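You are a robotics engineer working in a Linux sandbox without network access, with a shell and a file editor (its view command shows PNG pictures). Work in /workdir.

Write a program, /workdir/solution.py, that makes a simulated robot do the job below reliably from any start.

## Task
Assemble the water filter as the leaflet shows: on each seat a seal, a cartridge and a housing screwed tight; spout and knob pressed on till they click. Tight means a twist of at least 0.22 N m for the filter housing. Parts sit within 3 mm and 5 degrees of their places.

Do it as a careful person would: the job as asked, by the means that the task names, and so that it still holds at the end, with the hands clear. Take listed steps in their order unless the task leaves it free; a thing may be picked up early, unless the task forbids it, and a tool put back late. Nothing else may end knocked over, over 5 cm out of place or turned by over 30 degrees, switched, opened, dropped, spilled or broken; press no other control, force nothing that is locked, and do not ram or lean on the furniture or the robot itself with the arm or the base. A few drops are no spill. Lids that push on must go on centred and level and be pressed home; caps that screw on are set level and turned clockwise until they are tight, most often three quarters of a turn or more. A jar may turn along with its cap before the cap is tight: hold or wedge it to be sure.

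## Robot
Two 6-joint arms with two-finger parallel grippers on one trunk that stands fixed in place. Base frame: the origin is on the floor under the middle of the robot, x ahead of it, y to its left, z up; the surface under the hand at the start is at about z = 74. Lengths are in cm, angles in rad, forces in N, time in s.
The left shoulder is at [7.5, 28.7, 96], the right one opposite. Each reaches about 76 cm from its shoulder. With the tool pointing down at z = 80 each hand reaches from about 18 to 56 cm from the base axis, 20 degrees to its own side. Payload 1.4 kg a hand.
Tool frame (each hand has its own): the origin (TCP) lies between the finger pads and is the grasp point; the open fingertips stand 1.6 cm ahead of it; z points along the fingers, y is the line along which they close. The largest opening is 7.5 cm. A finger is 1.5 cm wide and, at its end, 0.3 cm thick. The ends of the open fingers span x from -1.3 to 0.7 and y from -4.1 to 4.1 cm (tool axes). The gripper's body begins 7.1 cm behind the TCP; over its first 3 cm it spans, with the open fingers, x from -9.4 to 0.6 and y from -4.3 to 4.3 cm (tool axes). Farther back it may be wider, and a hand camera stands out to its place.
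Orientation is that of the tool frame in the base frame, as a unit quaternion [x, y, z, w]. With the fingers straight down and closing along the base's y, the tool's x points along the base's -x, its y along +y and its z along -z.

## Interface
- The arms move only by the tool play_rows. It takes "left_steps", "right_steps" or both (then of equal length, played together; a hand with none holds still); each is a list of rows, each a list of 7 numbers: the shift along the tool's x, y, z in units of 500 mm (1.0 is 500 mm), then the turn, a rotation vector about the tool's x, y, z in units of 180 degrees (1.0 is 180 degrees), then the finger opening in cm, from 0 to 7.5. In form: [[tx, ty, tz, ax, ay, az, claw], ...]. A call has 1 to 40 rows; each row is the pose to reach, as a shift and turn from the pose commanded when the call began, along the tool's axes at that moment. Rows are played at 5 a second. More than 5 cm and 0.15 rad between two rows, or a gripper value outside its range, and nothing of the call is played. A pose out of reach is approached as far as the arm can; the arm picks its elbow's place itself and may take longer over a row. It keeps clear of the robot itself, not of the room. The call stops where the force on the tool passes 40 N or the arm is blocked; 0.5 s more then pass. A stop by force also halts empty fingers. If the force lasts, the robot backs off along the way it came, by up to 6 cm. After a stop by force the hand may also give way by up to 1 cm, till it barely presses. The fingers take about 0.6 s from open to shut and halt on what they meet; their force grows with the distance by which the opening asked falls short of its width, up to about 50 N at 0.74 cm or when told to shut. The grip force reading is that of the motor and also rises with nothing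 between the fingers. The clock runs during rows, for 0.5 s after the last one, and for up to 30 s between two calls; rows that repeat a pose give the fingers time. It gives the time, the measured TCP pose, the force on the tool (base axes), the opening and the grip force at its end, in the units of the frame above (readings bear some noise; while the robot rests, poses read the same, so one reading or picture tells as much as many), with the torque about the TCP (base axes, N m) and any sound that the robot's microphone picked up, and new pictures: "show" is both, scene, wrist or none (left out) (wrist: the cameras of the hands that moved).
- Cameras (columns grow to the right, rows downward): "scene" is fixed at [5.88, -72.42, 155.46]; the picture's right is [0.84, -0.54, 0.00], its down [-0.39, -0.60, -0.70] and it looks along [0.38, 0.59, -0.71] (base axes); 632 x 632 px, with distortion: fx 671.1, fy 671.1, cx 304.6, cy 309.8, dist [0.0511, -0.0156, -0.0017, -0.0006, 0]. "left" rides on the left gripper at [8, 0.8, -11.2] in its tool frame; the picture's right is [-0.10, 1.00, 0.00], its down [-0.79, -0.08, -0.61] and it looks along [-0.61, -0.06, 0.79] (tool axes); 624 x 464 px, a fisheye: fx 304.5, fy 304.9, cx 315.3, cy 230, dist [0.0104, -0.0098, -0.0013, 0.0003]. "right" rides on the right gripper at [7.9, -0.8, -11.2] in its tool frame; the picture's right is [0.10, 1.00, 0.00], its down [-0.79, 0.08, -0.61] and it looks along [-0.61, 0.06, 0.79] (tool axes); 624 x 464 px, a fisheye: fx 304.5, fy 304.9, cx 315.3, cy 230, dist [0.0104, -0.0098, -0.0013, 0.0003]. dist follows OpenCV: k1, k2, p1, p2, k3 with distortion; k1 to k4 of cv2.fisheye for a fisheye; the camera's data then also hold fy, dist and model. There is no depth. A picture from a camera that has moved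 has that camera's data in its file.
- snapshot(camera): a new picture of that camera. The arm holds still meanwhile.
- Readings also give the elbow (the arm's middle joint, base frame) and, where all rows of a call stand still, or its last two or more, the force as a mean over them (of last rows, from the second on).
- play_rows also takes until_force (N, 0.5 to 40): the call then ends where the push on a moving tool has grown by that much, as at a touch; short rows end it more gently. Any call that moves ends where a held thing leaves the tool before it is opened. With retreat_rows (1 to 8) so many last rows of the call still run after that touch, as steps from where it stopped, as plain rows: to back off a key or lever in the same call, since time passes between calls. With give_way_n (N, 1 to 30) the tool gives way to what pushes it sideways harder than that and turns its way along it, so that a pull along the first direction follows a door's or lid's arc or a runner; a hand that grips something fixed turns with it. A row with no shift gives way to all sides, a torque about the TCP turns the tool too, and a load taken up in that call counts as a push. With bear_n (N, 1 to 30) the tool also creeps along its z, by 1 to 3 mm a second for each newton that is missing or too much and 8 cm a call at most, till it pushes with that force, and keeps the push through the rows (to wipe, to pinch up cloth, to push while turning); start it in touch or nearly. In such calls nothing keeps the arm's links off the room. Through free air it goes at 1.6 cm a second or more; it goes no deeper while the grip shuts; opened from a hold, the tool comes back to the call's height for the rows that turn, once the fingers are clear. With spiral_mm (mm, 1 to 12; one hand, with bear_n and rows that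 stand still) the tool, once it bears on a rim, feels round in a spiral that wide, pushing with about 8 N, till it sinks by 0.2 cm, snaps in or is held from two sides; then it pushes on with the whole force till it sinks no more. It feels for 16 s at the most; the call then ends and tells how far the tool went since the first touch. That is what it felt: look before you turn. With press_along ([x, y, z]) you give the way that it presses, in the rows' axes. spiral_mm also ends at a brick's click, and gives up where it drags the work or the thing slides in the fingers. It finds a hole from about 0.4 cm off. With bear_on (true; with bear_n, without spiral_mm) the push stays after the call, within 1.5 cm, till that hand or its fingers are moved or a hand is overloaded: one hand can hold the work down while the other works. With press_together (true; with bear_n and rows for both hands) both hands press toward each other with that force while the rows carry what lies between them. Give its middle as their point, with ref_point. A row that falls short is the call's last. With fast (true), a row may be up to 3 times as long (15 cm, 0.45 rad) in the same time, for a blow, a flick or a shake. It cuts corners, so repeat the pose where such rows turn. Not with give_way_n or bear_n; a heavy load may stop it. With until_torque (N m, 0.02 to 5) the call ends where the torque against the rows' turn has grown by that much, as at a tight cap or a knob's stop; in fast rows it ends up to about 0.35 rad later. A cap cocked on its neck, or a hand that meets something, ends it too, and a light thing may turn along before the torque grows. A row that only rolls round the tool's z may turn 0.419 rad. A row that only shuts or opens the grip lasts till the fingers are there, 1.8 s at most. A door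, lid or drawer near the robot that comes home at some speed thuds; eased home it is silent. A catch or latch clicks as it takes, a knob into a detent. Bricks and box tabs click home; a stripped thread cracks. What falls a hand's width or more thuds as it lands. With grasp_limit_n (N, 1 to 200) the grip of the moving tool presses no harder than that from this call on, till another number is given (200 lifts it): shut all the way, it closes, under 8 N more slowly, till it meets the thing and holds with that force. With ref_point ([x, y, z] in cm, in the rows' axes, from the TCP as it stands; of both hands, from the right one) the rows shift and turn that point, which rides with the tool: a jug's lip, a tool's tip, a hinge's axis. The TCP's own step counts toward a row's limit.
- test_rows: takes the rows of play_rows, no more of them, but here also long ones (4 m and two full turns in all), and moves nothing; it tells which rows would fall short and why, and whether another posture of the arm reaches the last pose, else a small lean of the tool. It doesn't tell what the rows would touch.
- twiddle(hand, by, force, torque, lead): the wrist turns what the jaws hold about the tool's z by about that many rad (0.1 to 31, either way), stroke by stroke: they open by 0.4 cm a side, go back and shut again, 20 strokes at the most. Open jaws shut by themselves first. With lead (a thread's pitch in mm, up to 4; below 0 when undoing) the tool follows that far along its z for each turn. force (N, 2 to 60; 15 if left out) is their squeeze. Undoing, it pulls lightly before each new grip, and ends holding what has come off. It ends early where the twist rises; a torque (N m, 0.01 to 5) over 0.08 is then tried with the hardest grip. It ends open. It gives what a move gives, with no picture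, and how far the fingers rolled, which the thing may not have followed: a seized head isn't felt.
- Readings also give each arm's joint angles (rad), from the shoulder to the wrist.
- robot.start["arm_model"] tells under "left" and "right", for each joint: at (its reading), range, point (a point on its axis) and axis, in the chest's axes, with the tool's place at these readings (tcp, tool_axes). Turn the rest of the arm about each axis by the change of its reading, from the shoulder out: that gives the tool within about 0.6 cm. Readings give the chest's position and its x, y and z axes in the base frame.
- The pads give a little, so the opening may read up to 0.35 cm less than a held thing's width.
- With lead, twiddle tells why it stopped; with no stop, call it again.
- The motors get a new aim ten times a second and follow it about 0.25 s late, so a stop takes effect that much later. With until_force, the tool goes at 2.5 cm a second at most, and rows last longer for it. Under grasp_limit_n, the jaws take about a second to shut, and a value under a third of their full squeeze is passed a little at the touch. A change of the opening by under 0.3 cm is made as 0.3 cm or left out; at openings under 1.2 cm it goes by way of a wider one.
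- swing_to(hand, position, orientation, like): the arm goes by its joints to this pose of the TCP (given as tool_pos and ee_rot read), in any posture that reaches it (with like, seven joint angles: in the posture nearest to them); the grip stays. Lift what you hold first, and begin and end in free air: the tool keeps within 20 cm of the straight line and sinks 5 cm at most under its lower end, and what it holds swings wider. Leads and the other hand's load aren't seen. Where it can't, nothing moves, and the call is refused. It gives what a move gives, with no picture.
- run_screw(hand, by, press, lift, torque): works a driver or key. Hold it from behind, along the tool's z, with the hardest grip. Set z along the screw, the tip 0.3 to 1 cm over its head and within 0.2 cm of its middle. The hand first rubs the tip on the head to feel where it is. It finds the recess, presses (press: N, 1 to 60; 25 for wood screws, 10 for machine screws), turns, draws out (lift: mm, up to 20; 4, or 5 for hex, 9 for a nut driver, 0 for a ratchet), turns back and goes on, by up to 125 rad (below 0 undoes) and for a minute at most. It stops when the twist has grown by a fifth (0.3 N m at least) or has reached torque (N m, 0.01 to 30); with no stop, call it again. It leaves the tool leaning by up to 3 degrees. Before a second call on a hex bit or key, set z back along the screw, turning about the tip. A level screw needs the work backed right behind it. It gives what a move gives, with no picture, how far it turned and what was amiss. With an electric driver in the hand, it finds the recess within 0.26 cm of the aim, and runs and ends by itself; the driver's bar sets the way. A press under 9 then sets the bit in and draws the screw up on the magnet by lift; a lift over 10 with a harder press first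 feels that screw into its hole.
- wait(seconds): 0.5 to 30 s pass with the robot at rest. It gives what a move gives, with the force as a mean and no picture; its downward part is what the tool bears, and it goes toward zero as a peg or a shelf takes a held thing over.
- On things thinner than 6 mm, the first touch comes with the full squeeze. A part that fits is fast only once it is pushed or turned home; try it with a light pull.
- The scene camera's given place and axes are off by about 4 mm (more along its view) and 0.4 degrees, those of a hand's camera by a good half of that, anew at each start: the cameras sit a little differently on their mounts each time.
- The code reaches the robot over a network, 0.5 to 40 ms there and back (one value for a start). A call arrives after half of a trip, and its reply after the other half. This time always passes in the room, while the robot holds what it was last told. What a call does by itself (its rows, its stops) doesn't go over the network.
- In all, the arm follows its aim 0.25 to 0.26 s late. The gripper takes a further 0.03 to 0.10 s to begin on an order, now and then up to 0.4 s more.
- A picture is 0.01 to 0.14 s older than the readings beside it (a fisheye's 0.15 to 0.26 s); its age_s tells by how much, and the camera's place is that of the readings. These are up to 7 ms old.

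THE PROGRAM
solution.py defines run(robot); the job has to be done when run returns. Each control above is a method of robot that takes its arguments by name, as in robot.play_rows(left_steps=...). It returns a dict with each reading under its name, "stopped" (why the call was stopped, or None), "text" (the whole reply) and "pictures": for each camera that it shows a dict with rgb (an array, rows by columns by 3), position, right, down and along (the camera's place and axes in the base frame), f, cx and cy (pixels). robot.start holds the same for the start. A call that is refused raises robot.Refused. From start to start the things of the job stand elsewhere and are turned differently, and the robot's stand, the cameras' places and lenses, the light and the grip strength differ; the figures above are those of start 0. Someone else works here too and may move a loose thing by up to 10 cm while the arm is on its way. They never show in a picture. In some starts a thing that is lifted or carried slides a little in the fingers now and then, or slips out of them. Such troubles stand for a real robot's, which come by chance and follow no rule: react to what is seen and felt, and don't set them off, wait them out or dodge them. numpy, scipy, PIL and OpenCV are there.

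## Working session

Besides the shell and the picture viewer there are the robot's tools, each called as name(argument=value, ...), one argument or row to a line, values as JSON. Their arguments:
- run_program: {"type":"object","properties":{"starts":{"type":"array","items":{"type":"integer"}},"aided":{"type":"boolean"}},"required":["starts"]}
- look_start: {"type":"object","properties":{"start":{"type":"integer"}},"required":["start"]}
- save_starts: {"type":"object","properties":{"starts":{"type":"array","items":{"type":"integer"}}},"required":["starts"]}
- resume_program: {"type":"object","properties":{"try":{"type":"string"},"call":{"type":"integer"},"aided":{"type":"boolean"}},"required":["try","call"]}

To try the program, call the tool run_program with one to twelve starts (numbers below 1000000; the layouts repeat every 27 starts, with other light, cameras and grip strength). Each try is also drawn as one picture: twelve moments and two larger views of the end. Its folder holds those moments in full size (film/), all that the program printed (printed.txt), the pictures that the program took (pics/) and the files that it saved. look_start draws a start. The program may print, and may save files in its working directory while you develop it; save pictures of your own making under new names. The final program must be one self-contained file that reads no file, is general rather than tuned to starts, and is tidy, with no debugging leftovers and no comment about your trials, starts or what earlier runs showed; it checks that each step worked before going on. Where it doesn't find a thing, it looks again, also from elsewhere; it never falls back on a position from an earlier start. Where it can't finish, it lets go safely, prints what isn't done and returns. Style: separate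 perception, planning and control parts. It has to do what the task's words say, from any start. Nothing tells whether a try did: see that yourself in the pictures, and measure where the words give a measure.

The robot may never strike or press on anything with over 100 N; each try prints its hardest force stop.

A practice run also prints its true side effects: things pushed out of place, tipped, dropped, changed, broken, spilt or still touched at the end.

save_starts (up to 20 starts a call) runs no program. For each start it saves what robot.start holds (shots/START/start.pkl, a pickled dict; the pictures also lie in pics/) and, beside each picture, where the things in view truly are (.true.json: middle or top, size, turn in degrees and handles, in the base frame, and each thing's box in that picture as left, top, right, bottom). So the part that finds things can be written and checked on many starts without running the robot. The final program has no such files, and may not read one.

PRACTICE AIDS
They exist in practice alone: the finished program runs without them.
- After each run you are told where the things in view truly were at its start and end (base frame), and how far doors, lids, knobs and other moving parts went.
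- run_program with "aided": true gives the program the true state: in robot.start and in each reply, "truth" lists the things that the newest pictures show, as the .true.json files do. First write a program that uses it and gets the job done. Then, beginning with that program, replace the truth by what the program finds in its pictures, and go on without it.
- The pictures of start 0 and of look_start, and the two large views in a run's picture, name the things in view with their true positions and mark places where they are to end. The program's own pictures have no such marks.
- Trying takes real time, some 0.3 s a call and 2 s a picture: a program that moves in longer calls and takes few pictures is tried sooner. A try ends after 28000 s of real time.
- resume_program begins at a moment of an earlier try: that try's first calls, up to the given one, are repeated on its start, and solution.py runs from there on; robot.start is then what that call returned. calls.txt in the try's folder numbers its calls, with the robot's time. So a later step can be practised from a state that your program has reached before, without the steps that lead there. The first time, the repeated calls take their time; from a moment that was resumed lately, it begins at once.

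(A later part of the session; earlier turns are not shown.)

```bash
cd /workdir && cat src/i_skills.py
```

```text
# ======================================================================================
# Control: handling the parts
# ======================================================================================

SEATED = 0.55                       # a part that stands no higher than this over its rest is on its site
RETRY_SHIFTS = 0.25 * np.array([0 * X, X, -X, Y, -Y])
TIGHT = 0.5                         # N m: over twice what is asked, and half of what drags the base along
PRESS_FORCES = (22, 28, 34)


def take_hold(arm, tool, width, squeeze):
    """Goes in from before a part and grips it; comes out again if that fails."""
    arm.open_width = arm.opening
    try:
        arm.reach(backed(tool, STANDOFF - 1), tool)
        arm.shut(width, squeeze)
    except Mishap:
        let_go(arm)
        raise


def let_go(arm):
    arm.release()
    arm.withdraw(backed(arm.command))


def pick_up(rig, leg, view):
    """Takes a part that a view has just shown, after a last look from close by."""
    arm, thing, world = rig.arms[leg.side], leg.thing, rig.world
    grasp = inv(thing.pose) @ leg.take
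    seen = follow(world, view, thing)
    thing.pose = thing.pose if seen is None else seen
    view = rig.travel(arm, backed(thing.pose @ grasp))
    near = follow(world, view, thing)
    if near is None and (seen is None or share_in_view(view, thing, world.blockers(thing)) > 0.4):
        thing.state = LOST
        raise Mishap(f"the {thing.kind.name} is not where it was")
    if near is not None:
        before, thing.pose = thing.centre, near
        if norm(thing.centre - before) > 1.5:
            raise Mishap(f"the {thing.kind.name} has moved")
    take_hold(arm, thing.pose @ grasp, leg.width, thing.kind.squeeze)
    arm.load, arm.grip, thing.state = thing, inv(grasp), HELD
    arm.settle(arm.line(shifted(arm.command, leg.lift * Z), step=1.2), show="wrist")
    rig.look(arm)


def set_down(rig, arm, leg):
    """Leaves the held part on the table."""
    thing, place = arm.load, leg.leave @ arm.grip
    rig.travel(arm, shifted(leg.leave, LIFT * Z))
    tool = place @ inv(arm.grip)
    arm.play(arm.shaken(arm.line(shifted(tool, 1.5 * Z), shifted(tool, -0.35 * Z), step=0.7)))
    thing.pose, thing.state = place, LOOSE
    let_go(arm)


def base_nearby(rig, arm, base):
    """The filter base as the hand sees it from close by; an earlier sighting where too little of it shows."""
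    view = rig.look(arm)
    seen = sight_base(rig.world, view, base)
    if seen is None and share_in_view(view, rig.world.base, rig.world.blockers(rig.world.base)) < 0.4:
        return base
    if seen is None or gap(seen, base)[0] > 1.2:
        raise Mishap("the filter base has moved")
    return seen


def steer(rig, arm, base, goal):
    """Brings the held part by sight to a goal that is given for a pose of the base; gives that pose."""
    for _ in range(3):
        arm.reach(goal(base), show="wrist")
        base = base_nearby(rig, arm, base)
        if norm((arm.tool @ arm.grip - goal(base) @ arm.grip)[:3, 3]) < 0.22:
            break
    return base


def hook_seal(rig, arm, leg, base):
    """Hooks the held seal's far side over its neck and draws it in, so that it can drop."""
    def goal(pull, height, base):
        return hooking(leg.leave, arm.grip, leg.stop.site.pose(base, NECK_TOP), pull, height)

    rig.travel(arm, goal(-0.4, 2.4, base))
    base = steer(rig, arm, base_nearby(rig, arm, base), partial(goal, -0.4, 0.35))
    arm.play(arm.shaken(arm.line(goal(0.3, 0.03, base), step=0.2)))


def insert(rig, arm, leg, base):
    """Lowers the held part over its peg or neck till it rests."""
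    site = leg.stop.site

    def goal(height, base):
        return aligned(leg.leave, arm.grip, site.pose(base, height))

    rig.travel(arm, goal(site.entry + 1.5, base))
    base, above = base_nearby(rig, arm, base), site.entry + 0.5
    if site.kind is HOUSING:
        arm.reach(goal(above, base), goal(site.entry - 1.5, base))
        above = site.rest + 1.1
    for shift in RETRY_SHIFTS:
        base = steer(rig, arm, base, partial(goal, above))
        ends = [shifted(goal(height, base), shift) for height in (above - 0.2, site.rest - 0.3)]
        arm.play(arm.shaken(arm.line(*ends, step=0.4)), show="wrist")
        rig.look(arm)
        if (inv(base) @ arm.load.pose)[2, 3] < site.rest + SEATED:
            return
    raise Mishap(f"the {site.kind.name} does not go on")


def put_on(rig, arm, leg, base):
    """Leaves the held part on its site."""
    site, thing = leg.stop.site, arm.load
    try:
        (hook_seal if site.kind is SEAL else insert)(rig, arm, leg, base)
    except Mishap:
        rise = site.entry + 2 - (inv(base) @ arm.tool @ arm.grip)[2, 3]
        if rise > 0 and arm.holds:
            arm.withdraw(shifted(arm.tool, rise * Z))
        raise
    turn = heading((inv(base) @ thing.pose)[:3, 0])
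    thing.pose = site.pose(rig.world.base.pose, site.rest) @ pose(rz(turn))
    thing.state, site.thing = FITTED, thing
    let_go(arm)


def inspect(rig, arm, site, like=None, opening=None):
    """The pose of a site's part in the frame of the filter base, and that of the base as the hand sees it."""
    world, thing = rig.world, site.thing
    for view in rig.views(arm, thing.centre, thing, like, opening, distance=10):
        base = sight_base(world, view)
        if base is not None and (seated := fit_seated(world, view, site, base)) is not None:
            return seated, base
    thing.state, site.thing = LOST, None
    raise Mishap(f"the {thing.kind.name} is not on its site")


def take_back(rig, site, seated):
    """Counts a site's part as loose again."""
    thing, site.thing = site.thing, None
    thing.pose, thing.state = rig.world.base.pose @ seated, LOOSE
    raise Mishap(f"the {thing.kind.name} sits badly")


def confirm_seated(rig, arm, site, like=None, opening=None):
    """Makes sure that a part is down on its site, and notes how it is turned there."""
    seated, base = inspect(rig, arm, site, like, opening)
    if seated[2, 3] > site.rest + SEATED + 0.15 * (site.kind is HOUSING):
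        take_back(rig, site, seated)
    site.thing.pose = site.pose(rig.world.base.pose, seated[2, 3]) @ pose(rz(heading(seated[:3, 0])))
    return base


def settle_seal(rig, arm, site):
    """Sees to it that a seal lies flat round its neck; one that hangs is nudged till it drops."""
    for nudges in itertools.count():
        seated, base = inspect(rig, arm, site, opening=0 if nudges else None)
        offset, tilt = (seated[:3, 3] - site.spot) * [1, 1, 0], seated[:3, 2] * [1, 1, 0]
        if seated[2, 3] < site.rest + 0.3 and norm(offset) < 0.3 and norm(tilt) < 5 * DEG:
            return
        if nudges == 4:
            take_back(rig, site, seated)
        if arm.opening > 0:
            continue
        low_side = unit(base[:3, :3] @ (offset + 2 * tilt) * [1, 1, 0])
        price, (pushed, before, above) = plan_nudge(arm.model, site.pose(base, DECK)[:3, 3], low_side,
                                                    rig.world.solids(site.thing))
        if not np.isfinite(price):
            take_back(rig, site, seated)
        rig.travel(arm, above)
        arm.reach(before)
        arm.play(arm.shaken(arm.line(pushed, step=0.3)))
        arm.withdraw(shifted(arm.command, 4 * Z))


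def best_stroke(rig, thing, angle):
    strokes = [plan_stroke(model, thing, angle, rig.world.solids(thing)) for model in rig.models.values()]
    if not any(strokes):
        raise Mishap(f"neither hand can get at the {thing.kind.name}")
    return min(filter(None, strokes), key=lambda stroke: stroke.price)


def begin_stroke(rig, stroke, base, squeeze):
    """Grips a part on its site at the start of a stroke; gives the stroke's postures and the base's pose."""
    arm, tools = rig.arms[stroke.side], inv(rig.world.base.pose) @ stroke.tools
    rig.travel(arm, backed(base @ tools[0]))
    base = base_nearby(rig, arm, base)
    take_hold(arm, base @ tools[0], stroke.width, squeeze)
    return list(arm.model.solve(base @ tools)[0]), base


def turn_once(arm, path):
    """Turns the gripped housing through a stroke or till it is tight; gives the rest of the stroke."""
    stop = arm.play(path[1:] + path[-1:], may_stop=True, until_torque=0.3)
    if stop and "torque" not in stop:
        raise Mishap(f"the {arm.side} arm stopped: {stop}")
    rest = path[1 + np.argmin(norm(path - arm.joints)):] if stop else []
    while rest and arm.twist < TIGHT:
        arm.play([rest.pop(0)] * 2)
    return rest


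def screw_tight(rig, arm, site):
    """Turns a housing clockwise, stroke by stroke, till it is down on its seal and tight."""
    thing = site.thing
    stroke = best_stroke(rig, thing, -2 * np.pi)
    arm, squeeze = rig.arms[stroke.side], 30
    base = confirm_seated(rig, arm, site, stroke.tools[0], stroke.opening)
    path, _ = begin_stroke(rig, stroke, base, squeeze)
    try:
        for _ in range(int(9 * np.pi / stroke.angle) + 2):
            done = len(path) - len(turn_once(arm, path))
            if arm.twist >= TIGHT:
                break
            squeeze = min(squeeze + 4 * (arm.twist > 0.3), 42)
            arm.release()
            arm.settle(path[:done - 1][::-1])
            arm.shut(stroke.width, squeeze)
        else:
            raise Mishap("the housing does not get tight")
    finally:
        let_go(arm)
    if inspect(rig, arm, site)[0][2, 3] > HOUSING_HOME + 0.3:
        raise Mishap("the housing binds before it is home")


def press_home(rig, arm, site):
    """Presses the knob or the spout on till it clicks; the spout is swung to its place before that."""
    thing = site.thing
    for _ in range(8):
        stroke = best_stroke(rig, thing, swivel(rig.world, thing))
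        arm = rig.arms[stroke.side]
        base = confirm_seated(rig, arm, site, stroke.tools[0], stroke.opening)
        angle = swivel(rig.world, thing)
        stroke = plan_stroke(arm.model, thing, angle, rig.world.solids(thing))
        if stroke is None:
            continue
        path, base = begin_stroke(rig, stroke, base, 200)
        clicks = arm.clicks
        try:
            if angle:
                arm.play(arm.shaken(path[1:]))
                thing.pose = stroke.tools[-1] @ inv(stroke.tools[0]) @ thing.pose
            if abs(angle) < 12 * DEG and abs(swivel(rig.world, thing)) < 2 * DEG:
                for force in PRESS_FORCES:
                    arm.press(-force * base[:3, 2], site.pose(base, site.rest + 1)[:3, 3])
                    if arm.clicks > clicks:
                        return
                raise Mishap(f"the {thing.kind.name} does not click")
        finally:
            let_go(arm)
    raise Mishap(f"the {thing.kind.name} does not come round to its place")
```

```bash
cd /workdir && cat src/h_control.py src/j_task.py src/d3_follow.py
```

```text
# ======================================================================================
# Control: the motions of one arm
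# ======================================================================================

class Arm:
    """Moves an arm by its joint angles. Poses are true ones, as far as the arm's model knows them."""

    SHAKE = 2.2 * DEAD_BAND * [1, 1, -1, 1, 1, 1]

    def __init__(self, robot, side):
        self.robot, self.side, self.reading = robot, side, robot.start
        self.model = ArmModel(robot.start, side)
        self.aim, self.opening = self.joints, WIDEST
        self.load, self.grip = None, None       # the thing in the hand, and its pose in the tool's frame
        self.held_width, self.open_width = None, None
        self.clicks = 0

    @property
    def joints(self):
        return self.model.motor_state(self.reading)

    @property
    def tool(self):
        return self.model.tool(self.joints)

    @property
    def command(self):
        return self.model.tool(self.aim)

    @property
    def holds(self):
        return abs(self.reading[self.side + "_opening"] - self.held_width) < 0.3

    @property
    def twist(self):
        """The torque about the upright with which the work resists a clockwise turn (N m)."""
        return self.reading[self.side + "_ft_torque"][2]

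    @property
    def load_balls(self):
        if self.load is None:
            return NO_LOAD
        return np.c_[apply(self.grip, self.load.kind.balls[:, :3]), self.load.kind.balls[:, 3]]

    @property
    def grasp(self):
        return grasps([(inv(self.grip), self.held_width, self.open_width, 0.0)])

    def play(self, path, opening=None, may_stop=False, show="none", **options):
        """Plays a list of postures and tells why that ended early, if it may and did."""
        self.opening = self.opening if opening is None else float(opening)
        for first in range(0, len(path), 40):
            part = np.array(path[first:first + 40])
            moves = inv(self.model.nominal.tool(self.aim)) @ self.model.nominal.tool(part)
            rows = np.c_[moves[:, :3, 3] / 50, rotvec(moves[:, :3, :3]) / np.pi, np.full(len(part), self.opening)]
            try:
                self.reading = self.robot.play_rows(**{self.side + "_steps": rows.tolist()}, **options,
                                                    show=show if first + 40 >= len(path) else "none")
            except self.robot.Refused as refusal:
                raise Mishap(f"a move was refused: {refusal}") from None
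            self.clicks += any(sound in str(self.reading.get("heard")) for sound in ("snap", "click"))
            stop = self.reading["stopped"] or ("out of reach" if "out of reach" in self.reading["text"] else None)
            self.aim = self.joints if stop else part[-1]
            if stop and not may_stop:
                raise Mishap(f"the {self.side} arm stopped: {stop}")
            if stop:
                return stop
        return None

    def line(self, *tools, step=2.0):
        """The postures that lead straight from pose to pose."""
        poses = []
        for a, b in itertools.pairwise((self.command,) + tools):
            distance, angle = gap(a, b)
            poses += list(between(a, b, int(max(distance / step, angle / 0.1)) + 1))
        path, margin = self.model.solve(np.array(poses))
        if margin.min() < min(self.model.solve(self.command)[1], 0) - 0.02:
            raise Mishap(f"a pose is beyond the {self.side} arm's reach")
        return list(path)

    def shaken(self, path):
        """A path followed by a fading shake, which frees the joints from their friction."""
        end = path[-1] if path else self.aim
        return path + [end + self.SHAKE * (1 - i / 6) * (-1) ** i for i in range(6)] + [end, end]

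    def settle(self, path, **options):
        """Comes to rest in free air, exactly at the end of a path."""
        self.play(self.shaken(path), **options)
        self.aim = self.joints

    def reach(self, *tools, step=1.2, **options):
        """Goes straight through poses and makes sure that nothing kept the hand from the last."""
        self.play(self.shaken(self.line(*tools, step=step)), **options)
        if gap(self.tool, tools[-1])[0] > 0.9:
            raise Mishap(f"something is in the way of the {self.side} hand")
        self.aim = self.joints

    def shut(self, width, squeeze):
        """Grips something of a known width."""
        self.held_width, self.open_width = width, self.opening
        self.play([self.aim] * 2, 0, grasp_limit_n=squeeze)
        if not self.holds:
            raise Mishap(f"the {self.side} hand missed its grip")

    def release(self):
        """Takes the strain off what is gripped and opens the fingers."""
        if abs(self.joints - self.aim).max() > 1.5 * DEG:
            self.play(paced(self.model, [self.aim, self.joints]), may_stop=True)
        self.play([self.aim] * 2, self.open_width, may_stop=True)
        self.load = None

    def withdraw(self, tool):
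        """Goes straight to a pose to get clear, as far as the arm's reach allows."""
        path, margin = self.model.solve(between(self.command, tool, int(gap(self.command, tool)[0] / 1.5) + 2))
        path = list(path[:max(np.cumprod(margin > -0.02).sum(), 1)])
        self.play(path + path[-1:], may_stop=True)

    def press(self, force, point):
        """Builds up a force on a point and takes it back at once."""
        q, model = self.joints, self.model
        lever = model.nominal.tool(q)[:3, 3] + point - model.tool(q)[:3, 3]
        push = model.nominal.jacobian(q, lever)[:3].T @ force / STIFFNESS
        ramp = paced(model, [self.aim, q + push], 1.8, 0.06)
        if len(ramp) > 19:
            ramp = paced(model, [self.aim, q + push], 3.5, 0.12)
        self.play(ramp + ramp[::-1] + [q], may_stop=True)


# ======================================================================================
# Control: travelling and looking
# ======================================================================================

class Rig:
    """The two arms and the cameras. One arm works at a time, while the other waits at its side."""

    def __init__(self, robot):
        self.robot, self.world = robot, World()
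        self.arms = {side: Arm(robot, side) for side in SIDES}
        self.models = {side: arm.model for side, arm in self.arms.items()}
        self.eyes = Eyes(robot.start, self.models)

    @property
    def busy(self):
        """The arm that moved last."""
        return max(self.arms.values(), key=lambda arm: arm.reading["time"])

    def mate(self, arm):
        return next(other for other in self.arms.values() if other is not arm)

    def obstacles(self, arm):
        mate = self.mate(arm)
        return self.world.solids(arm.load) + arm_solids(mate.model, mate.joints)

    def route(self, arm, tool):
        goal, margin = arm.model.solve(tool)
        if margin < -0.02:
            raise Mishap(f"a pose is beyond the {arm.side} arm's reach")
        opening = arm.held_width if arm.load else arm.opening
        return paced(arm.model, plan_transit(arm.model, arm.aim, goal, opening, arm.load_balls, self.obstacles(arm)))

    def park(self, arm):
        if gap(arm.tool, parking(arm.side))[0] > 3:
            arm.play(self.route(arm, parking(arm.side)))

    def travel(self, arm, tool, opening=None):
        """Takes a hand to a pose, sets its fingers there and gives its camera's view."""
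        self.park(self.mate(arm))
        path = self.route(arm, tool)
        if opening is not None and opening != arm.opening:
            arm.play(path)
            path = []
        arm.settle(path, opening=opening, show="wrist")
        return self.look(arm)

    def look(self, arm):
        """The view in an arm's latest picture. A part in the hand is measured in it, and masked."""
        view = self.eyes.view(arm.side, arm.reading["pictures"][arm.side], arm.reading)
        if arm.load:
            if not arm.holds:
                raise Mishap(f"the {arm.load.kind.name} has slipped from the hand")
            arm.grip = fit_held(self.world, view, arm.load, arm.grip)
            arm.load.pose = view.tool @ arm.grip
            view.cover([solid.surface(0.15) for solid in arm.load.solids])
        return view

    def views(self, arm, target, subject=None, like=None, opening=None, distance=12.0):
        """Views of a point from up to three places, with the arm near the tool pose `like`."""
        self.park(self.mate(arm))
        posture = arm.aim if like is None else arm.model.solve(like)[0]
        screens = [solid for thing in self.world.all(LOOSE, FITTED) if thing not in (subject, self.world.base)
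                   for solid in thing.solids]
        eyes = []
        for _ in range(3):
            price, tool = plan_view(arm.model, target, distance, posture, self.obstacles(arm), screens,
                                    arm.load_balls, eyes)
            if not np.isfinite(price):
                raise Mishap(f"the {arm.side} hand finds no place to look from")
            view = self.travel(arm, tool, opening)
            eyes.append(view.eye)
            yield view

    def tour(self, shift=(0, 0, 0)):
        """Views of the whole table from both hands and, last, from the scene camera."""
        views = []
        for arm in self.arms.values():
            views += [self.travel(arm, tool, WIDEST) for tool in survey_poses(arm.model, shift)]
        self.park(self.busy)
        picture = self.robot.snapshot(camera="scene")["pictures"]["scene"]
        return views + [self.eyes.view("scene", picture, self.busy.reading)]

    def survey(self):
        """Finds the filter base, calibrates the arms on it and charts the table."""
        start = self.robot.start
        views = [self.eyes.view(side, start["pictures"][side], start) for side in SIDES]
        for shift in SURVEY_SHIFTS:
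            *more, scene = self.tour(shift)
            views += more
            if sight := first_sight(self.models, views, scene):
                break
        else:
            raise Mishap("the filter base was not found")
        self.world.place_base(calibrate(list(self.models.values()), *sight))
        aim_scene(scene, self.world.base.pose)
        for view in views:
            view.camera = self.models[view.side].camera(view.joints)
        chart = chart_of(self.world, views + [scene])
        complete(self.world, chart)
        map_table(self.world, chart)

    def search(self, kind):
        """Looks for things of a kind round where they were last, then over the whole table."""
        world, known = self.world, len(self.world.all(LOOSE, kind=kind))
        for thing in world.all(LOST, kind=kind):
            arm = self.arms[SIDES[int(thing.centre[1] < 0)]]
            for view in itertools.islice(self.views(arm, thing.centre, distance=20), 2):
                review(world, view)
                if len(world.all(LOOSE, kind=kind)) > known:
                    return
        for shift in SURVEY_SHIFTS[::-1]:
            views = self.tour(shift)
            aim_scene(views[-1], world.base.pose, world.blockers(world.base))
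            complete(world, chart_of(world, views))
            if len(world.all(LOOSE, kind=kind)) > known:
                return


# ======================================================================================
# The task
# ======================================================================================

ATTEMPTS = 7
FINISHES = {SEAL: settle_seal, HOUSING: screw_tight, KNOB: press_home, SPOUT: press_home}


def choose_leg(rig, site):
    """The best way to bring any loose part of the right kind to a site."""
    world = rig.world
    for searched in (False, True):
        legs = [plan_leg(world, rig.models, thing, site) for thing in world.all(LOOSE, kind=site.kind)]
        if any(legs):
            return min(filter(None, legs), key=lambda leg: leg.price)
        if not searched and world.lacks(site.kind):
            rig.search(site.kind)
    raise Mishap(f"no {site.kind.name} was found within reach")


def fetch(rig, site):
    """Takes a part for a site in hand, after checking from above that all is still in its place."""
    leg = choose_leg(rig, site)
    for _ in range(4):
        arm, place = rig.arms[leg.side], leg.thing.centre
        view = next(rig.views(arm, place, leg.thing, backed(leg.take), leg.opening))
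        if review(rig.world, view):
            leg = choose_leg(rig, site)
        if leg.side == arm.side and leg.opening == arm.opening and norm(leg.thing.centre - place) < 4:
            return pick_up(rig, leg, view)
    raise Mishap(f"the {site.kind.name} is not where it was")


def deliver(rig, arm, site, direct):
    """Takes the held part to its site, or to a place on the table where it can be taken in a better way."""
    world, thing = rig.world, arm.load
    for _ in range(4):
        leg = site and plan_leg(world, rig.models, thing, site, arm.side, arm.grasp, direct)
        leg = leg or plan_rest(world, arm.model, thing, arm.grasp)
        grip, goal = arm.grip, leg.leave @ arm.grip
        for view in rig.views(arm, goal[:3, 3], like=leg.leave):
            changed = review(world, view)
            base = sight_base(world, view) if leg.stop.site else world.base.pose
            if base is not None:
                break
        else:
            raise Mishap("the filter base is not in sight")
        distance, angle = gap(grip, arm.grip)
        if not changed and distance < 0.6 and angle < 8 * DEG:
            leg.leave = goal @ inv(arm.grip)
            return put_on(rig, arm, leg, base) if leg.stop.site else set_down(rig, arm, leg)
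    raise Mishap("things do not stay in their places")


def holder(rig):
    """The arm that holds a part, if any. A part that has slipped out is noted as lost."""
    for arm in rig.arms.values():
        if arm.load and arm.holds:
            return arm
        if arm.load:
            arm.load.pose = arm.tool @ arm.grip
            arm.load.pose[2, 3], arm.load.state = TABLE, LOST
            arm.load = None
    return None


def fit(rig, site):
    """Fits one part and tells whether that worked."""
    failures = 0
    for attempt in range(ATTEMPTS):
        try:
            for _ in range(4):
                if site.thing is None:
                    if not holder(rig):
                        fetch(rig, site)
                        failures = 0
                    deliver(rig, holder(rig), site, direct=failures < 2)
            if site.thing is None:
                raise Mishap(f"the {site.kind.name} finds no way to its site")
            FINISHES.get(site.kind, confirm_seated)(rig, rig.busy, site)
            return True
        except Mishap as mishap:
            print(f"{site.name}, attempt {attempt + 1}: {mishap}")
            failures += 1
    return False


def empty_hands(rig):
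    for _ in range(3):
        try:
            if arm := holder(rig):
                deliver(rig, arm, None, direct=False)
        except Mishap as mishap:
            print(f"setting a part aside: {mishap}")


def farthest_first(world, sites):
    """Sites in such an order that no part is carried over those that have been fitted."""
    places = [thing.centre for thing in world.all(LOOSE) if any(thing.kind is site.kind for site in sites)]
    source = np.mean(places, 0) if places else world.base.centre
    return sorted(sites, key=lambda site: -norm(site.pose(world.base.pose, 0)[:3, 3] - source))


def assemble(rig, sites, done):
    """Follows the leaflet. The middle housing goes first, while there is room to turn it."""
    seals, cartridges, housings = sites[:3], sites[3:6], sites[6:9]
    for step in (seals, cartridges, housings[1:2], housings[::2], sites[9:10], sites[10:]):
        for site in farthest_first(rig.world, step):
            inside = [other for other in seals + cartridges if site in housings and (other.spot == site.spot).all()]
            if done.issuperset(inside) and fit(rig, site):
                done.add(site)
            empty_hands(rig)


def run(robot):
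    rig, sites, done = Rig(robot), [Site(*row) for row in SITES], set()
    try:
        rig.survey()
        assemble(rig, sites, done)
        for arm in rig.arms.values():
            rig.park(arm)
    except Mishap as mishap:
        print(f"stopped: {mishap}")
    missing = [site.name for site in sites if site not in done]
    print("Not done: " + ", ".join(missing) if missing else "The water filter is assembled.")


def follow(world, view, thing):
    """The pose of a loose thing as a view shows it, or None if it isn't about where it was."""
    for search in (0, 1.5):
        fit = fit_resting(view, thing.kind, thing.pose, world.blockers(thing), search=search)
        if fit.support > thing.kind.sure + 0.15 * (search == 0) and fit.in_view > 0.25:
            return fit.pose
    return None


def sight_base(world, view, known=None):
    """The filter base as a view shows it, or None. A sighting from nearly the same place may be given."""
    blockers = world.blockers(world.base)
    if known is not None:
        fit = fit_pose(view, base_outline, known, [0.004] * 3 + [0.2] * 3, (7, 4, 3, 2), pose(p=known[:3, 3]),
                       blockers + Thing(BASE, known).solids[1:])
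        if fit.support > 0.7:
            return fit.pose
    fit = fit_base(view, world.base.pose, blockers, 0.012, 0.7, 16)
    if fit.support < 0.7:
        fit = find_base(view, world.base.pose[:3, 3], 13)
    if fit is None:
        return None
    distance, angle = gap(levelled(fit.pose), world.base.pose)
    if fit.in_view > 0.3 and (distance > 1.2 or angle > 2.5 * DEG):
        world.place_base(levelled(fit.pose))
    return fit.pose


def review(world, view):
    """Checks all that a view should show and seeks what is lacking; tells whether anything has changed."""
    before = world.base.pose
    if share_in_view(view, world.base, world.blockers(world.base)) > 0.45:
        sight_base(world, view)
    changed = world.base.pose is not before
    for thing in world.all(LOOSE):
        if norm(thing.centre - view.eye) < 42 and share_in_view(view, thing, world.blockers(thing)) > 0.6:
            seen = follow(world, view, thing)
            if seen is None:
                thing.state, changed = LOST, True
            elif norm(apply(seen, thing.kind.centre) - thing.centre) > 1.2:
                thing.pose, changed = seen, True
    if any(world.lacks(kind) for kind in INVENTORY):
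        changed |= complete(world, chart_of(world, [view]))
    return changed


def fit_held(world, view, thing, grip):
    """The pose of a held part in the tool's frame. Between the pads it may have slid and swung."""
    kind, pads = thing.kind, view.tool @ pose(p=1.0 * Z)
    guess = thing.pose = view.tool @ grip
    blockers = world.blockers(thing)
    roll = 0.15 if kind is SEAL else 0.02
    spread = (roll, 0.12, roll, 0.4, 0.25 if kind is SEAL else 0.08, 0.4)
    fit = fit_pose(view, kind.outline, guess, spread, (9, 6, 4, 3, 2), pads, blockers)
    if fit.support < kind.sure + 0.3:
        poses = variations(guess, pads, (0.26 * (kind is SEAL), 0.52, 0, 1.5, 0, 1.5), (0.087, 0.087, 1, 0.3, 1, 0.3))
        slid = best_of(view, kind.outline, guess, poses, 4)[0]
        other = fit_pose(view, kind.outline, slid, spread, (6, 4, 3, 2), pads, blockers)
        fit = other if other.support > fit.support + 0.12 else fit
    return inv(view.tool) @ fit.pose if fit.support > kind.sure - 0.1 else grip


def fit_seated(world, view, site, base):
    """The pose, in the filter base's frame, of the part on a site; None if the view shows none there."""
    thing, frame = site.thing, site.pose(base, site.rest)
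    guess = base @ inv(world.base.pose) @ thing.pose
    blockers = [solid.moved(base @ inv(world.base.pose)) for solid in world.blockers(thing)]
    if site.kind is SEAL:
        hanging = [pose(ry(tilt * DEG), [offset, 0, lift + 2.85 * np.sin(tilt * DEG)])
                   for tilt in (0, 6, 12, 18, 24) for offset in (0, 0.4, 0.8, 1.2, 1.6) for lift in (0, 0.35, 0.7, 1.1)]
        poses, spread = frame @ pose(ROUND)[:, None] @ np.array(hanging), [0.1] * 3 + [0.3] * 3
    else:
        swing = 0.6 * (site.kind is SPOUT)
        poses = variations(guess, frame, (0, 0, swing, 0, 0, 1.6), (1, 1, 0.04, 1, 1, 0.2))
        spread = (0.03, 0.03, 0.1, 0.08, 0.08, 0.3)
    start = best_of(view, site.kind.outline, guess, poses.reshape(-1, 4, 4), 3)[0]
    fits = [fit_pose(view, site.kind.outline, T, spread, (6, 4, 3, 2), frame, blockers) for T in (guess, start)]
    fit = max(fits, key=lambda fit: fit.support)
    return inv(base) @ fit.pose if fit.support > site.kind.sure else None
```

```bash
cd /workdir && cat src/e_plan.py src/f_paths.py
```

```text
# ======================================================================================
# Planning: grasps, and the way of a part to its site
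# ======================================================================================

def finger_balls():
    """Balls that fill one finger: centre, radius and the room that each should have."""
    rows = []
    for z, near, far, thick, count in ((1.45, 0.5, -0.5, 0.3, 3), (0.7, 0.55, -1.1, 0.42, 3), (0, 0.6, -1.6, 0.55, 4),
                                       (-0.7, 0.65, -2.0, 0.65, 4), (-1.4, 0.65, -2.4, 0.75, 4),
                                       (-2.4, 0.6, -3.1, 1.15, 4), (-3.6, 0.5, -4.1, 1.6, 4),
                                       (-4.8, 0.3, -5.6, 2.0, 4), (-6, 0.1, -7.8, 2.4, 5)):
        rows += [[x, 0.08 + thick / 2, z, thick / 2, 0.4 + 0.1 * (1.45 - z)] for x in np.linspace(near, far, count)]
    return np.array(rows)


FINGER = finger_balls()
PALM = np.vstack([balls(1.6, box_corners((-7.8, -4.4, -0.9), (-3, 0, 3), (-8.6,))),
                  balls(3.3, box_corners((-4.4,), (0,), (-12, -16))),
                  balls(1.0, box_corners((0, 2.2, 4.4, 6.6), (0,), (-12.4,))), balls(1.9, [8.7, 0, -11.8])])
LINKS = ((2, balls(4.0, np.linspace([6, 0, 6], [20, 0, 6], 3))), (3, balls(4.5, 0 * X)), (4, balls(3.8, [0 * X, 5 * X])))
NO_LOAD = np.zeros((0, 4))
STANDOFF, LIFT = 4.5, 4.0
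RELAY = 2.0       # the price of setting a part down and taking it anew


def backed(tool, distance=STANDOFF):
    return tool @ pose(p=-distance * Z)


def arm_balls(model, q, opening, load=NO_LOAD):
    """Centres of the balls that fill an arm at each of many postures, their radii and the room they want."""
    frames = model.frames(q)
    half = np.broadcast_to(opening, q.shape[:-1])[..., None, None] / 2
    fingers = [apply(frames[-1], (FINGER[:, :3] + half * Y) * [1, side, 1]) for side in (1, -1)]
    others = [(frames[-1], np.vstack([PALM, load]))] + [(frames[j], link) for j, link in LINKS]
    radii = np.concatenate([FINGER[:, 3]] * 2 + [link[:, 3] for _, link in others])
    room = np.r_[FINGER[:, 4], FINGER[:, 4], np.full(len(radii) - 2 * len(FINGER), 1.6)]
    return np.concatenate(fingers + [apply(T, link[:, :3]) for T, link in others], -2), radii, room


def reach_price(model, poses):
    """What it costs to work near the arm's limits; the last axis but two lists poses that go together."""
    margin = model.solve(poses)[1].min(-1)
    return np.where(margin > 0.06, (np.maximum(0.3 - margin, 0) / 0.22) ** 2, np.inf)


def room_price(model, poses, opening, solids, slack=0.0):
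    """What it costs to work close to other things."""
    points, radii, room = arm_balls(model, model.solve(poses)[0], opening[:, None])
    share = np.minimum((clearance(points, radii, solids, 1.6) + slack) / room, 1)
    worst = share.min((-1, -2))
    return np.where(worst > 0.1, 2 * (1 - worst) ** 2 + (1 - share[:, 0]).sum(-1) / 20, np.inf)


def work_prices(model, tools, opening, prices, solids, stations, slack=0.0):
    """Adds the prices of reach and of room for tool poses; `stations` gives the poses that go with each."""
    prices = np.array(np.broadcast_to(prices, tools.shape[:-2]), float)
    opening = np.broadcast_to(opening, prices.shape)
    open_ = np.isfinite(prices)
    prices[open_] += reach_price(model, stations(tools[open_]))
    if solids is not None:
        which = np.argwhere(np.isfinite(prices))
        for batch in np.array_split(which, 1 + len(which) // 150):
            at = tuple(batch.T)
            prices[at] += room_price(model, stations(tools[at]), opening[at], solids, slack)
    return prices


@dataclass(eq=False)
class Stop:
    """Poses in which a part may be taken or left, the price of each, and how far it is lifted there."""
    poses: np.ndarray
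    price: object = 0.0
    lift: float = LIFT
    slack: float = 0.0        # by this much the fingers may crowd their surround
    site: Site = None

    def passes(self, tools):
        """The poses that a grasp passes: at the part, backed off from it and lifted with it."""
        return np.stack([tools, backed(tools, 1.2), backed(tools), shifted(tools, self.lift / 2 * Z),
                         shifted(tools, self.lift * Z)], -3)

    def rate(self, model, kind, grasps, solids):
        """For each grasp the best tool pose here and its price. Without solids only the reach counts."""
        poses = (self.poses[:, None] @ pose(ROUND)).reshape(-1, 4, 4) if kind.round else self.poses
        holds = grasps.poses
        if self.site and kind is SEAL:
            holds = np.array([hooking(hold, inv(hold), pose(), 0, 0.3) for hold in holds])
        tools = poses @ holds[:, None]
        askew, dip, camera_on_top = abs(tools[..., 2, 1]), -tools[..., 2, 2], tools[..., 2, 0] > 0.2
        prices = np.where((dip > -0.02) & (askew < 0.65), self.price + grasps.price[:, None] + 1.5 * askew ** 2, np.inf)
        if self.site:
            out_of_sight = angle_between(inv(grasps.poses @ model.mount)[:, None, :3, 3], Z) > 38 * DEG
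            prices = np.where(camera_on_top | out_of_sight, np.inf, prices + 9 * np.maximum(0.6 - dip, 0))
        prices = work_prices(model, tools, grasps.opening[:, None], prices, solids, self.passes, self.slack)
        best = np.arange(len(tools)), prices.argmin(1)
        return tools[best], prices[best]


def site_stop(world, site):
    if site.kind is SEAL:
        return Stop(site.pose(world.base.pose, NECK_TOP)[None], lift=2.5, slack=0.2, site=site)
    T, lift = site.pose(world.base.pose, site.rest), site.entry - site.rest + 1.5
    if site.kind.round:
        return Stop(T[None], lift=lift, site=site)
    yaw = heading(T[:3, 0]) + np.radians(np.arange(-180, 180, 10))
    swivel = abs(wrap(yaw) - heading(T[:3, 0]))
    prices = np.where(abs(wrap(yaw)) < 140 * DEG, 0.3 * swivel, np.inf)
    return Stop(pose(rz(yaw), T[:3, 3]), prices, lift, site=site)


def spare_spots(world, solids, count=16):
    """Well spread points of the table with room round them, near enough to one of the arms."""
    points = world.table[(world.table[:, 0] > 27) & (norm(abs(world.table[:, :2]) - [6, 29]) < 56)]
    room = np.min([clearance(points + height * Z, 0, solids[len(FURNITURE):], 12) for height in (1, 6)], 0)
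    spots = []
    while len(spots) < count and room.max(initial=0) > 4.5:
        best = np.argmax(room - 0.06 * abs(points[:, 1]))
        if room[best] > 4.5:
            spots.append(points[best])
        room[norm(points - points[best]) < 7] = 0
    return spots


def table_stops(world, kind, solids, may_lie):
    """All the ways in which a part may be left on the table."""
    stops = []
    for spot, rest in itertools.product(spare_spots(world, solids), kind.rests):
        standing = rest[2, 2] > 0.9
        rest = shifted(rest, 0.4 * (kind is SEAL) * Z - apply(rest, kind.centre) * [1, 1, 0])
        for T in pose(ROUND[:1] if standing else ROUND[::2], spot) @ rest:
            room = clearance(apply(T, kind.balls[:, :3]), kind.balls[:, 3], solids[1:], 4).min()
            if room > 1.5 and (standing or may_lie):
                price = 0.2 * (4 - room) + 0.6 * (not standing) + 2 * (kind is SEAL)
                stops.append(Stop(T[None], price, slack=0.1))
    return stops


@dataclass
class Leg:
    """One carry: who takes the part how, and where it goes."""
    price: float
    side: str
    thing: Thing
    width: float
    opening: float
    take: np.ndarray          # the tool's poses
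    leave: np.ndarray
    lift: float
    stop: Stop


def cheapest_route(costs):
    """From costs by arm, stop and grasp: the price and the legs (arm, grasp, from, to) from stop 0 to stop 1."""
    value = np.full(costs.shape[1], np.inf)
    value[1] = 0
    for _ in range(4):
        leave = costs + value[:, None]
        take = costs + leave.min(1)[:, None]
        value[2:] = take.min((0, 2))[2:] + RELAY
    legs, here = [], 0
    while here != 1 and len(legs) < 4:
        arm, grasp = np.unravel_index(take[:, here].argmin(), take[:, here].shape)
        legs.append((arm, grasp, here, leave[arm, :, grasp].argmin()))
        here = legs[-1][-1]
    return take[:, 0].min(), legs


def plan_leg(world, models, thing, site, holder=None, grasp=None, direct=True):
    """The first leg of a part's cheapest way to its site, or None. A holder and its grasp may be given."""
    kind, solids = thing.kind, world.solids(thing)
    grasps = kind.grasps if holder is None else grasp + kind.grasps
    goal = site_stop(world, site)
    lift = goal.lift + 1 if norm((thing.pose - site.pose(world.base.pose, 0))[:2, 3]) < 2 else LIFT
    stops = [Stop(thing.pose[None], lift=lift, slack=0.2), goal]
    rated, exact = {}, set()

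    def costs():
        for a, s in itertools.product(range(2), range(len(stops))):
            if (a, s) not in rated:
                rated[a, s] = stops[s].rate(models[SIDES[a]], kind, grasps, None)
        table = np.array([[rated[a, s][1] for s in range(len(stops))] for a in range(2)])
        if holder is not None:
            table[:, 0], table[SIDES.index(holder), 0, 0] = np.inf, 0
            table[SIDES.index(holder), 1, 0] += 0 if direct else 20
        return table

    while True:
        price, legs = cheapest_route(costs())
        rough = {(a, s) for a, _, *ends in legs for s in ends} - exact
        if np.isfinite(price) and rough:
            for a, s in rough:
                rated[a, s] = stops[s].rate(models[SIDES[a]], kind, grasps, solids)
            exact |= rough
        elif price > RELAY + 0.5 and len(stops) == 2 and (spare := table_stops(world, kind, solids, kind in (HOUSING, SPOUT))):
            stops += spare
        elif np.isfinite(price):
            a, g, _, s = legs[0]
            return Leg(price, SIDES[a], thing, grasps.width[g], grasps.opening[g], rated[a, 0][0][g], rated[a, s][0][g],
                       lift, stops[s])
        else:
            return None


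def plan_rest(world, model, thing, grasp):
    """The leg that takes a held part to the best free place on the table."""
    solids, legs = world.solids(thing), []
    for stop in table_stops(world, thing.kind, solids, may_lie=True):
        (tool,), (price,) = stop.rate(model, thing.kind, grasp, solids)
        legs.append(Leg(price, model.side, thing, grasp.width[0], grasp.opening[0], None, tool, LIFT, stop))
    if not any(np.isfinite(leg.price) for leg in legs):
        raise Mishap(f"there is no place to leave the {thing.kind.name}")
    return min(legs, key=lambda leg: leg.price)


# ======================================================================================
# Planning: where to look from, how to get there and how to turn a part on its site
# ======================================================================================

VIEW_TURNS = (ROUND[:, None, None] @ ry(-np.radians([0, 15, 30, 45, 58]))[:, None] @ DOWN
              @ rz(np.radians([0, -45, 45, -90, 90]))).reshape(-1, 3, 3)
EXITS = box_corners((0, 5), (0, 4, 9, 15, 24), (0, 8, 18))      # back along the fingers, up, in toward the shoulder
CRUISE = TABLE + 11.5     # no loose thing is as tall as this, seen or not
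STROKE_STEP = 5 * DEG
SURVEY = (((24, 12, 110), 5, 34), ((39, 16, 102), -8, 30), ((42, 44, 104), -62, 38), ((22, 38, 110), -12, 44))
SURVEY_SHIFTS = ((0, 0, 0), (-2, -5, 3))


def viewpoint(eye, bearing, dip):
    """The pose of a hand's camera that looks down by an angle; its pictures are upside down."""
    return pose(rz(bearing) @ ry(dip) @ np.array([Y, Z, X]).T, eye)


def survey_poses(model, shift):
    """Tool poses from which a hand's camera sees the table; SURVEY lists the left one's eye, bearing and dip."""
    hand = HANDS[model.side]
    return [viewpoint(np.add(eye, shift) * [1, hand, 1], hand * bearing * DEG, dip * DEG) @ inv(model.mount)
            for eye, bearing, dip in SURVEY]


def parking(side):
    return pose(DOWN, [25, 45 * HANDS[side], 98])


def plan_view(model, target, distance, like, solids, screens, load=NO_LOAD, unlike=()):
    """The price and the tool's pose for a clear look at a point: near one posture, and away from earlier eyes."""
    tools = np.concatenate([backed(pose(VIEW_TURNS, target), distance * k) for k in (1, 1.4)])
    prices = reach_price(model, tools[:, None])
    tools, prices = tools[np.isfinite(prices)], prices[np.isfinite(prices)]
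    if not len(tools):
        return np.inf, None
    q, eyes = model.solve(tools)[0], (tools @ model.mount)[:, :3, 3]
    points, radii, _ = arm_balls(model, q, WIDEST, load)
    room = clearance(points, radii, solids, 3).min(1)
    low = np.maximum(CRUISE - (points[..., 2] - radii).min(1), 0)
    marks = target + 2 * np.vstack([spokes(4), Z])
    rays = marks[:, None] + np.linspace(0.1, 0.8, 12)[:, None] * (eyes[:, None, None] - marks[:, None])
    screened = (clearance(rays, 0, screens, 0.1).min(-1) < 0).mean(-1)
    sight = eyes - target
    prices += (np.where(room > 1, 3 - room, np.inf) + 0.3 * low + 4 * screened + 0.05 * norm(sight)
               + 5 * np.maximum(0.62 - unit(sight)[:, 2], 0) + 0.6 * norm(q - like))
    for eye in unlike:
        prices += 5 * np.maximum(1 - angle_between(sight, eye - target) / (45 * DEG), 0)
    return prices.min(), tools[prices.argmin()]


def sweep_prices(model, starts, ends, opening, load, solids):
    """For straight moves of the joints: the price of each, and the least room on it."""
    q = starts[:, None] + np.linspace(0, 1, 15)[:, None] * (ends - starts)[:, None]
    points, radii, _ = arm_balls(model, q, opening, load)
    room = clearance(points, radii, solids, 3)
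    steps = np.diff(points, axis=1)
    crowded = 30 * (1 - np.minimum(room[:, 1:], room[:, :-1]) / 3) ** 2
    low = 3 * np.clip((CRUISE - (points[:, 1:, :, 2] + points[:, :-1, :, 2]) / 2 + radii) / 3, 0, 1)
    prices = norm(steps).mean(-1) + (norm(steps) * crowded).max(-1) + (norm(steps[..., :2]) * low).max(-1)
    return prices.sum(1), room.min((1, 2))


def exits(model, q):
    """Postures that lead up and out of the clutter round a posture."""
    tool = model.tool(q)
    inward = unit((model.true.origin - tool[:3, 3]) * [1, 1, 0])
    postures, margin = model.solve(shifted(tool, EXITS[1:] @ [-tool[:3, 2], Z, inward]))
    raised = q - np.outer([0, 0.2, 0.45], np.eye(6)[1])
    return np.vstack([raised, postures[margin > 0.05]])


def plan_transit(model, start, goal, opening, load, solids):
    """Postures that lead from one posture to another, above and round all that is known."""
    sweep = partial(sweep_prices, model, opening=opening, load=load, solids=solids)
    ways = [exits(model, end) for end in (start, goal)]
    (out, out_room), (into, in_room) = [sweep(np.tile(way[0], (len(way), 1)), way) for way in ways]
    if in_room[0] < -0.5:
        raise Mishap("there is no room for the hand")
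    places = [model.tool(way)[:, :3, 3] for way in ways]
    bounds = out[:, None] + into + 0.8 * norm(places[0][:, None] - places[1])
    order = np.argsort(bounds, None)
    best, least = None, np.inf
    for batch in np.array_split(order, 1 + len(order) // 30):
        i, j = np.unravel_index(batch, bounds.shape)
        if bounds[i[0], j[0]] > least:
            break
        prices, room = sweep(ways[0][i], ways[1][j])
        room = np.min([room, out_room[i], in_room[j]], 0)
        prices = np.where(room > min(0.4, out_room[0], in_room[0]) - 0.4, prices + out[i] + into[j], np.inf)
        if prices.min() < least:
            best, least = (i[prices.argmin()], j[prices.argmin()]), prices.min()
    if best is None:
        raise Mishap("there is no free way for the arm")
    return [start] + [ways[k][i] for k, i in enumerate(best) if i] + [goal]


def paced(model, postures, step=4.0, turn=0.135):
    """Rows that lead through postures, slowing down at each."""
    rows = []
    for a, b in itertools.pairwise(postures):
        fine = np.linspace(0, 1, 41)
        tools = model.nominal.tool(a + fine[:, None] * (b - a))
        moves = inv(tools[:-1]) @ tools[1:]
        effort = np.maximum(norm(moves[:, :3, 3]) / step, norm(rotvec(moves[:, :3, :3])) / turn)
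        effort = np.r_[0, np.cumsum(np.maximum(effort, abs(b - a).max() / 40 / 0.2) + 1e-6)]
        pace = np.r_[0.5, np.ones(int(effort[-1])), 0.5]
        rows += list(a + np.interp(np.cumsum(pace) / pace.sum() * effort[-1], effort, fine)[:, None] * (b - a))
    return rows


def aligned(tool, grip, goal):
    """The pose near a tool's pose that puts the held part's axis and origin on those of a goal."""
    held = tool @ grip
    tool = turned(tool, turn_onto(held[:3, 2], goal[:3, 2]), held[:3, 3])
    return shifted(tool, goal[:3, 3] - held[:3, 3])


def hooking(tool, grip, neck_top, pull, height):
    """The tool's pose with a seal's far side hanging over a neck, pulled toward the fingers by some way."""
    held = tool @ grip
    out = tool[:3, 1] * np.sign(tool[:3, 1] @ (tool[:3, 3] - held[:3, 3]))
    out, up = unit(out * [1, 1, 0]), neck_top[:3, 2]
    tool = aligned(tool, grip, pose(turn_onto(Z, unit(up - 0.19 * out)), neck_top[:3, 3] + pull * out))
    lowest = np.vstack([apply(tool, box_corners((-0.65, 0.65), (0,), (1.6,))), (tool @ grip)[:3, 3] + 2.6 * out + 0.5 * up])
    return shifted(tool, (height - ((lowest - neck_top[:3, 3]) @ up).min()) * up)


@dataclass
class Stroke:
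    """One turn of a part on its site, from gripping it to letting go."""
    price: float
    side: str
    angle: float
    tools: np.ndarray
    width: float
    opening: float


def plan_stroke(model, thing, angle, solids):
    """A stroke that turns a part about its axis by as much of an angle as the arm can, or None."""
    grasps, way = thing.kind.turning, np.copysign(STROKE_STEP, angle)
    tools = thing.pose @ pose(rz(np.arange(72) * way))[:, None] @ grasps.poses
    prices = work_prices(model, tools, grasps.opening, grasps.price, solids, lambda T: T[:, None])
    ends = prices + work_prices(model, tools, grasps.opening, np.where(np.isfinite(prices), 0, np.inf), solids,
                                lambda T: np.stack([backed(T, STANDOFF / 2), backed(T)], 1))
    starts = ends.copy()
    if thing.kind is SPOUT:
        starts[np.cos(np.arange(72) * way) < -0.1] = np.inf
    wanted = min(int(np.ceil(abs(angle) / STROKE_STEP)), 44)
    best, worst = None, prices
    for steps in range(wanted + 1):
        worst = np.maximum(worst, np.roll(prices, -steps, 0))
        total = worst + (starts + np.roll(ends, -steps, 0)) / 4 + 4 * np.log((wanted + 0.2) / (steps + 0.2))
        i, g = np.unravel_index(total.argmin(), total.shape)
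        if total[i, g] < (best.price if best else np.inf) and (steps or not wanted):
            size = min(abs(angle), steps * STROKE_STEP)
            turns = i * way + np.linspace(0, np.sign(angle) * size, int(np.ceil(size / 0.125)) + 1)
            best = Stroke(total[i, g], model.side, size, thing.pose @ pose(rz(turns)) @ grasps.poses[g],
                          grasps.width[g], grasps.opening[g])
    return best


def swivel(world, thing):
    """The turn that points a part along the filter base, by way of the side that is away from the robot."""
    return 0.0 if thing.kind.round else heading(world.base.pose[:3, 0]) - heading(thing.pose[:3, 0])


def plan_nudge(model, seat, low_side, solids):
    """The price and two poses of the shut fingers that push the low side of a hanging seal in to its neck."""
    turns = rz(heading(low_side)) @ ROUND[:, None] @ ry(-np.radians([0, 10, 20, 30, 38, 45, 52])) @ DOWN
    turns = turns.reshape(-1, 3, 3)
    reach = abs(low_side @ turns) @ [0.65, 0.4, 0]
    tips = seat + (SEAL_OUTER + 0.25 + reach)[:, None] * low_side + (0.3 + 0.65 * abs(turns[:, 2, :1])) * Z
    tools = backed(pose(turns, tips), 1.6)

    def passes(T):
        out = shifted(T, 1.6 * low_side)
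        return np.stack([T, out, shifted(out, 3 * Z)], 1)

    prices = work_prices(model, tools, 0, 2 * (1 - abs(low_side @ turns)[:, 1]) - turns[:, 2, 0], solids, passes, 0.1)
    return prices.min(), passes(tools[[prices.argmin()]])[0]
```

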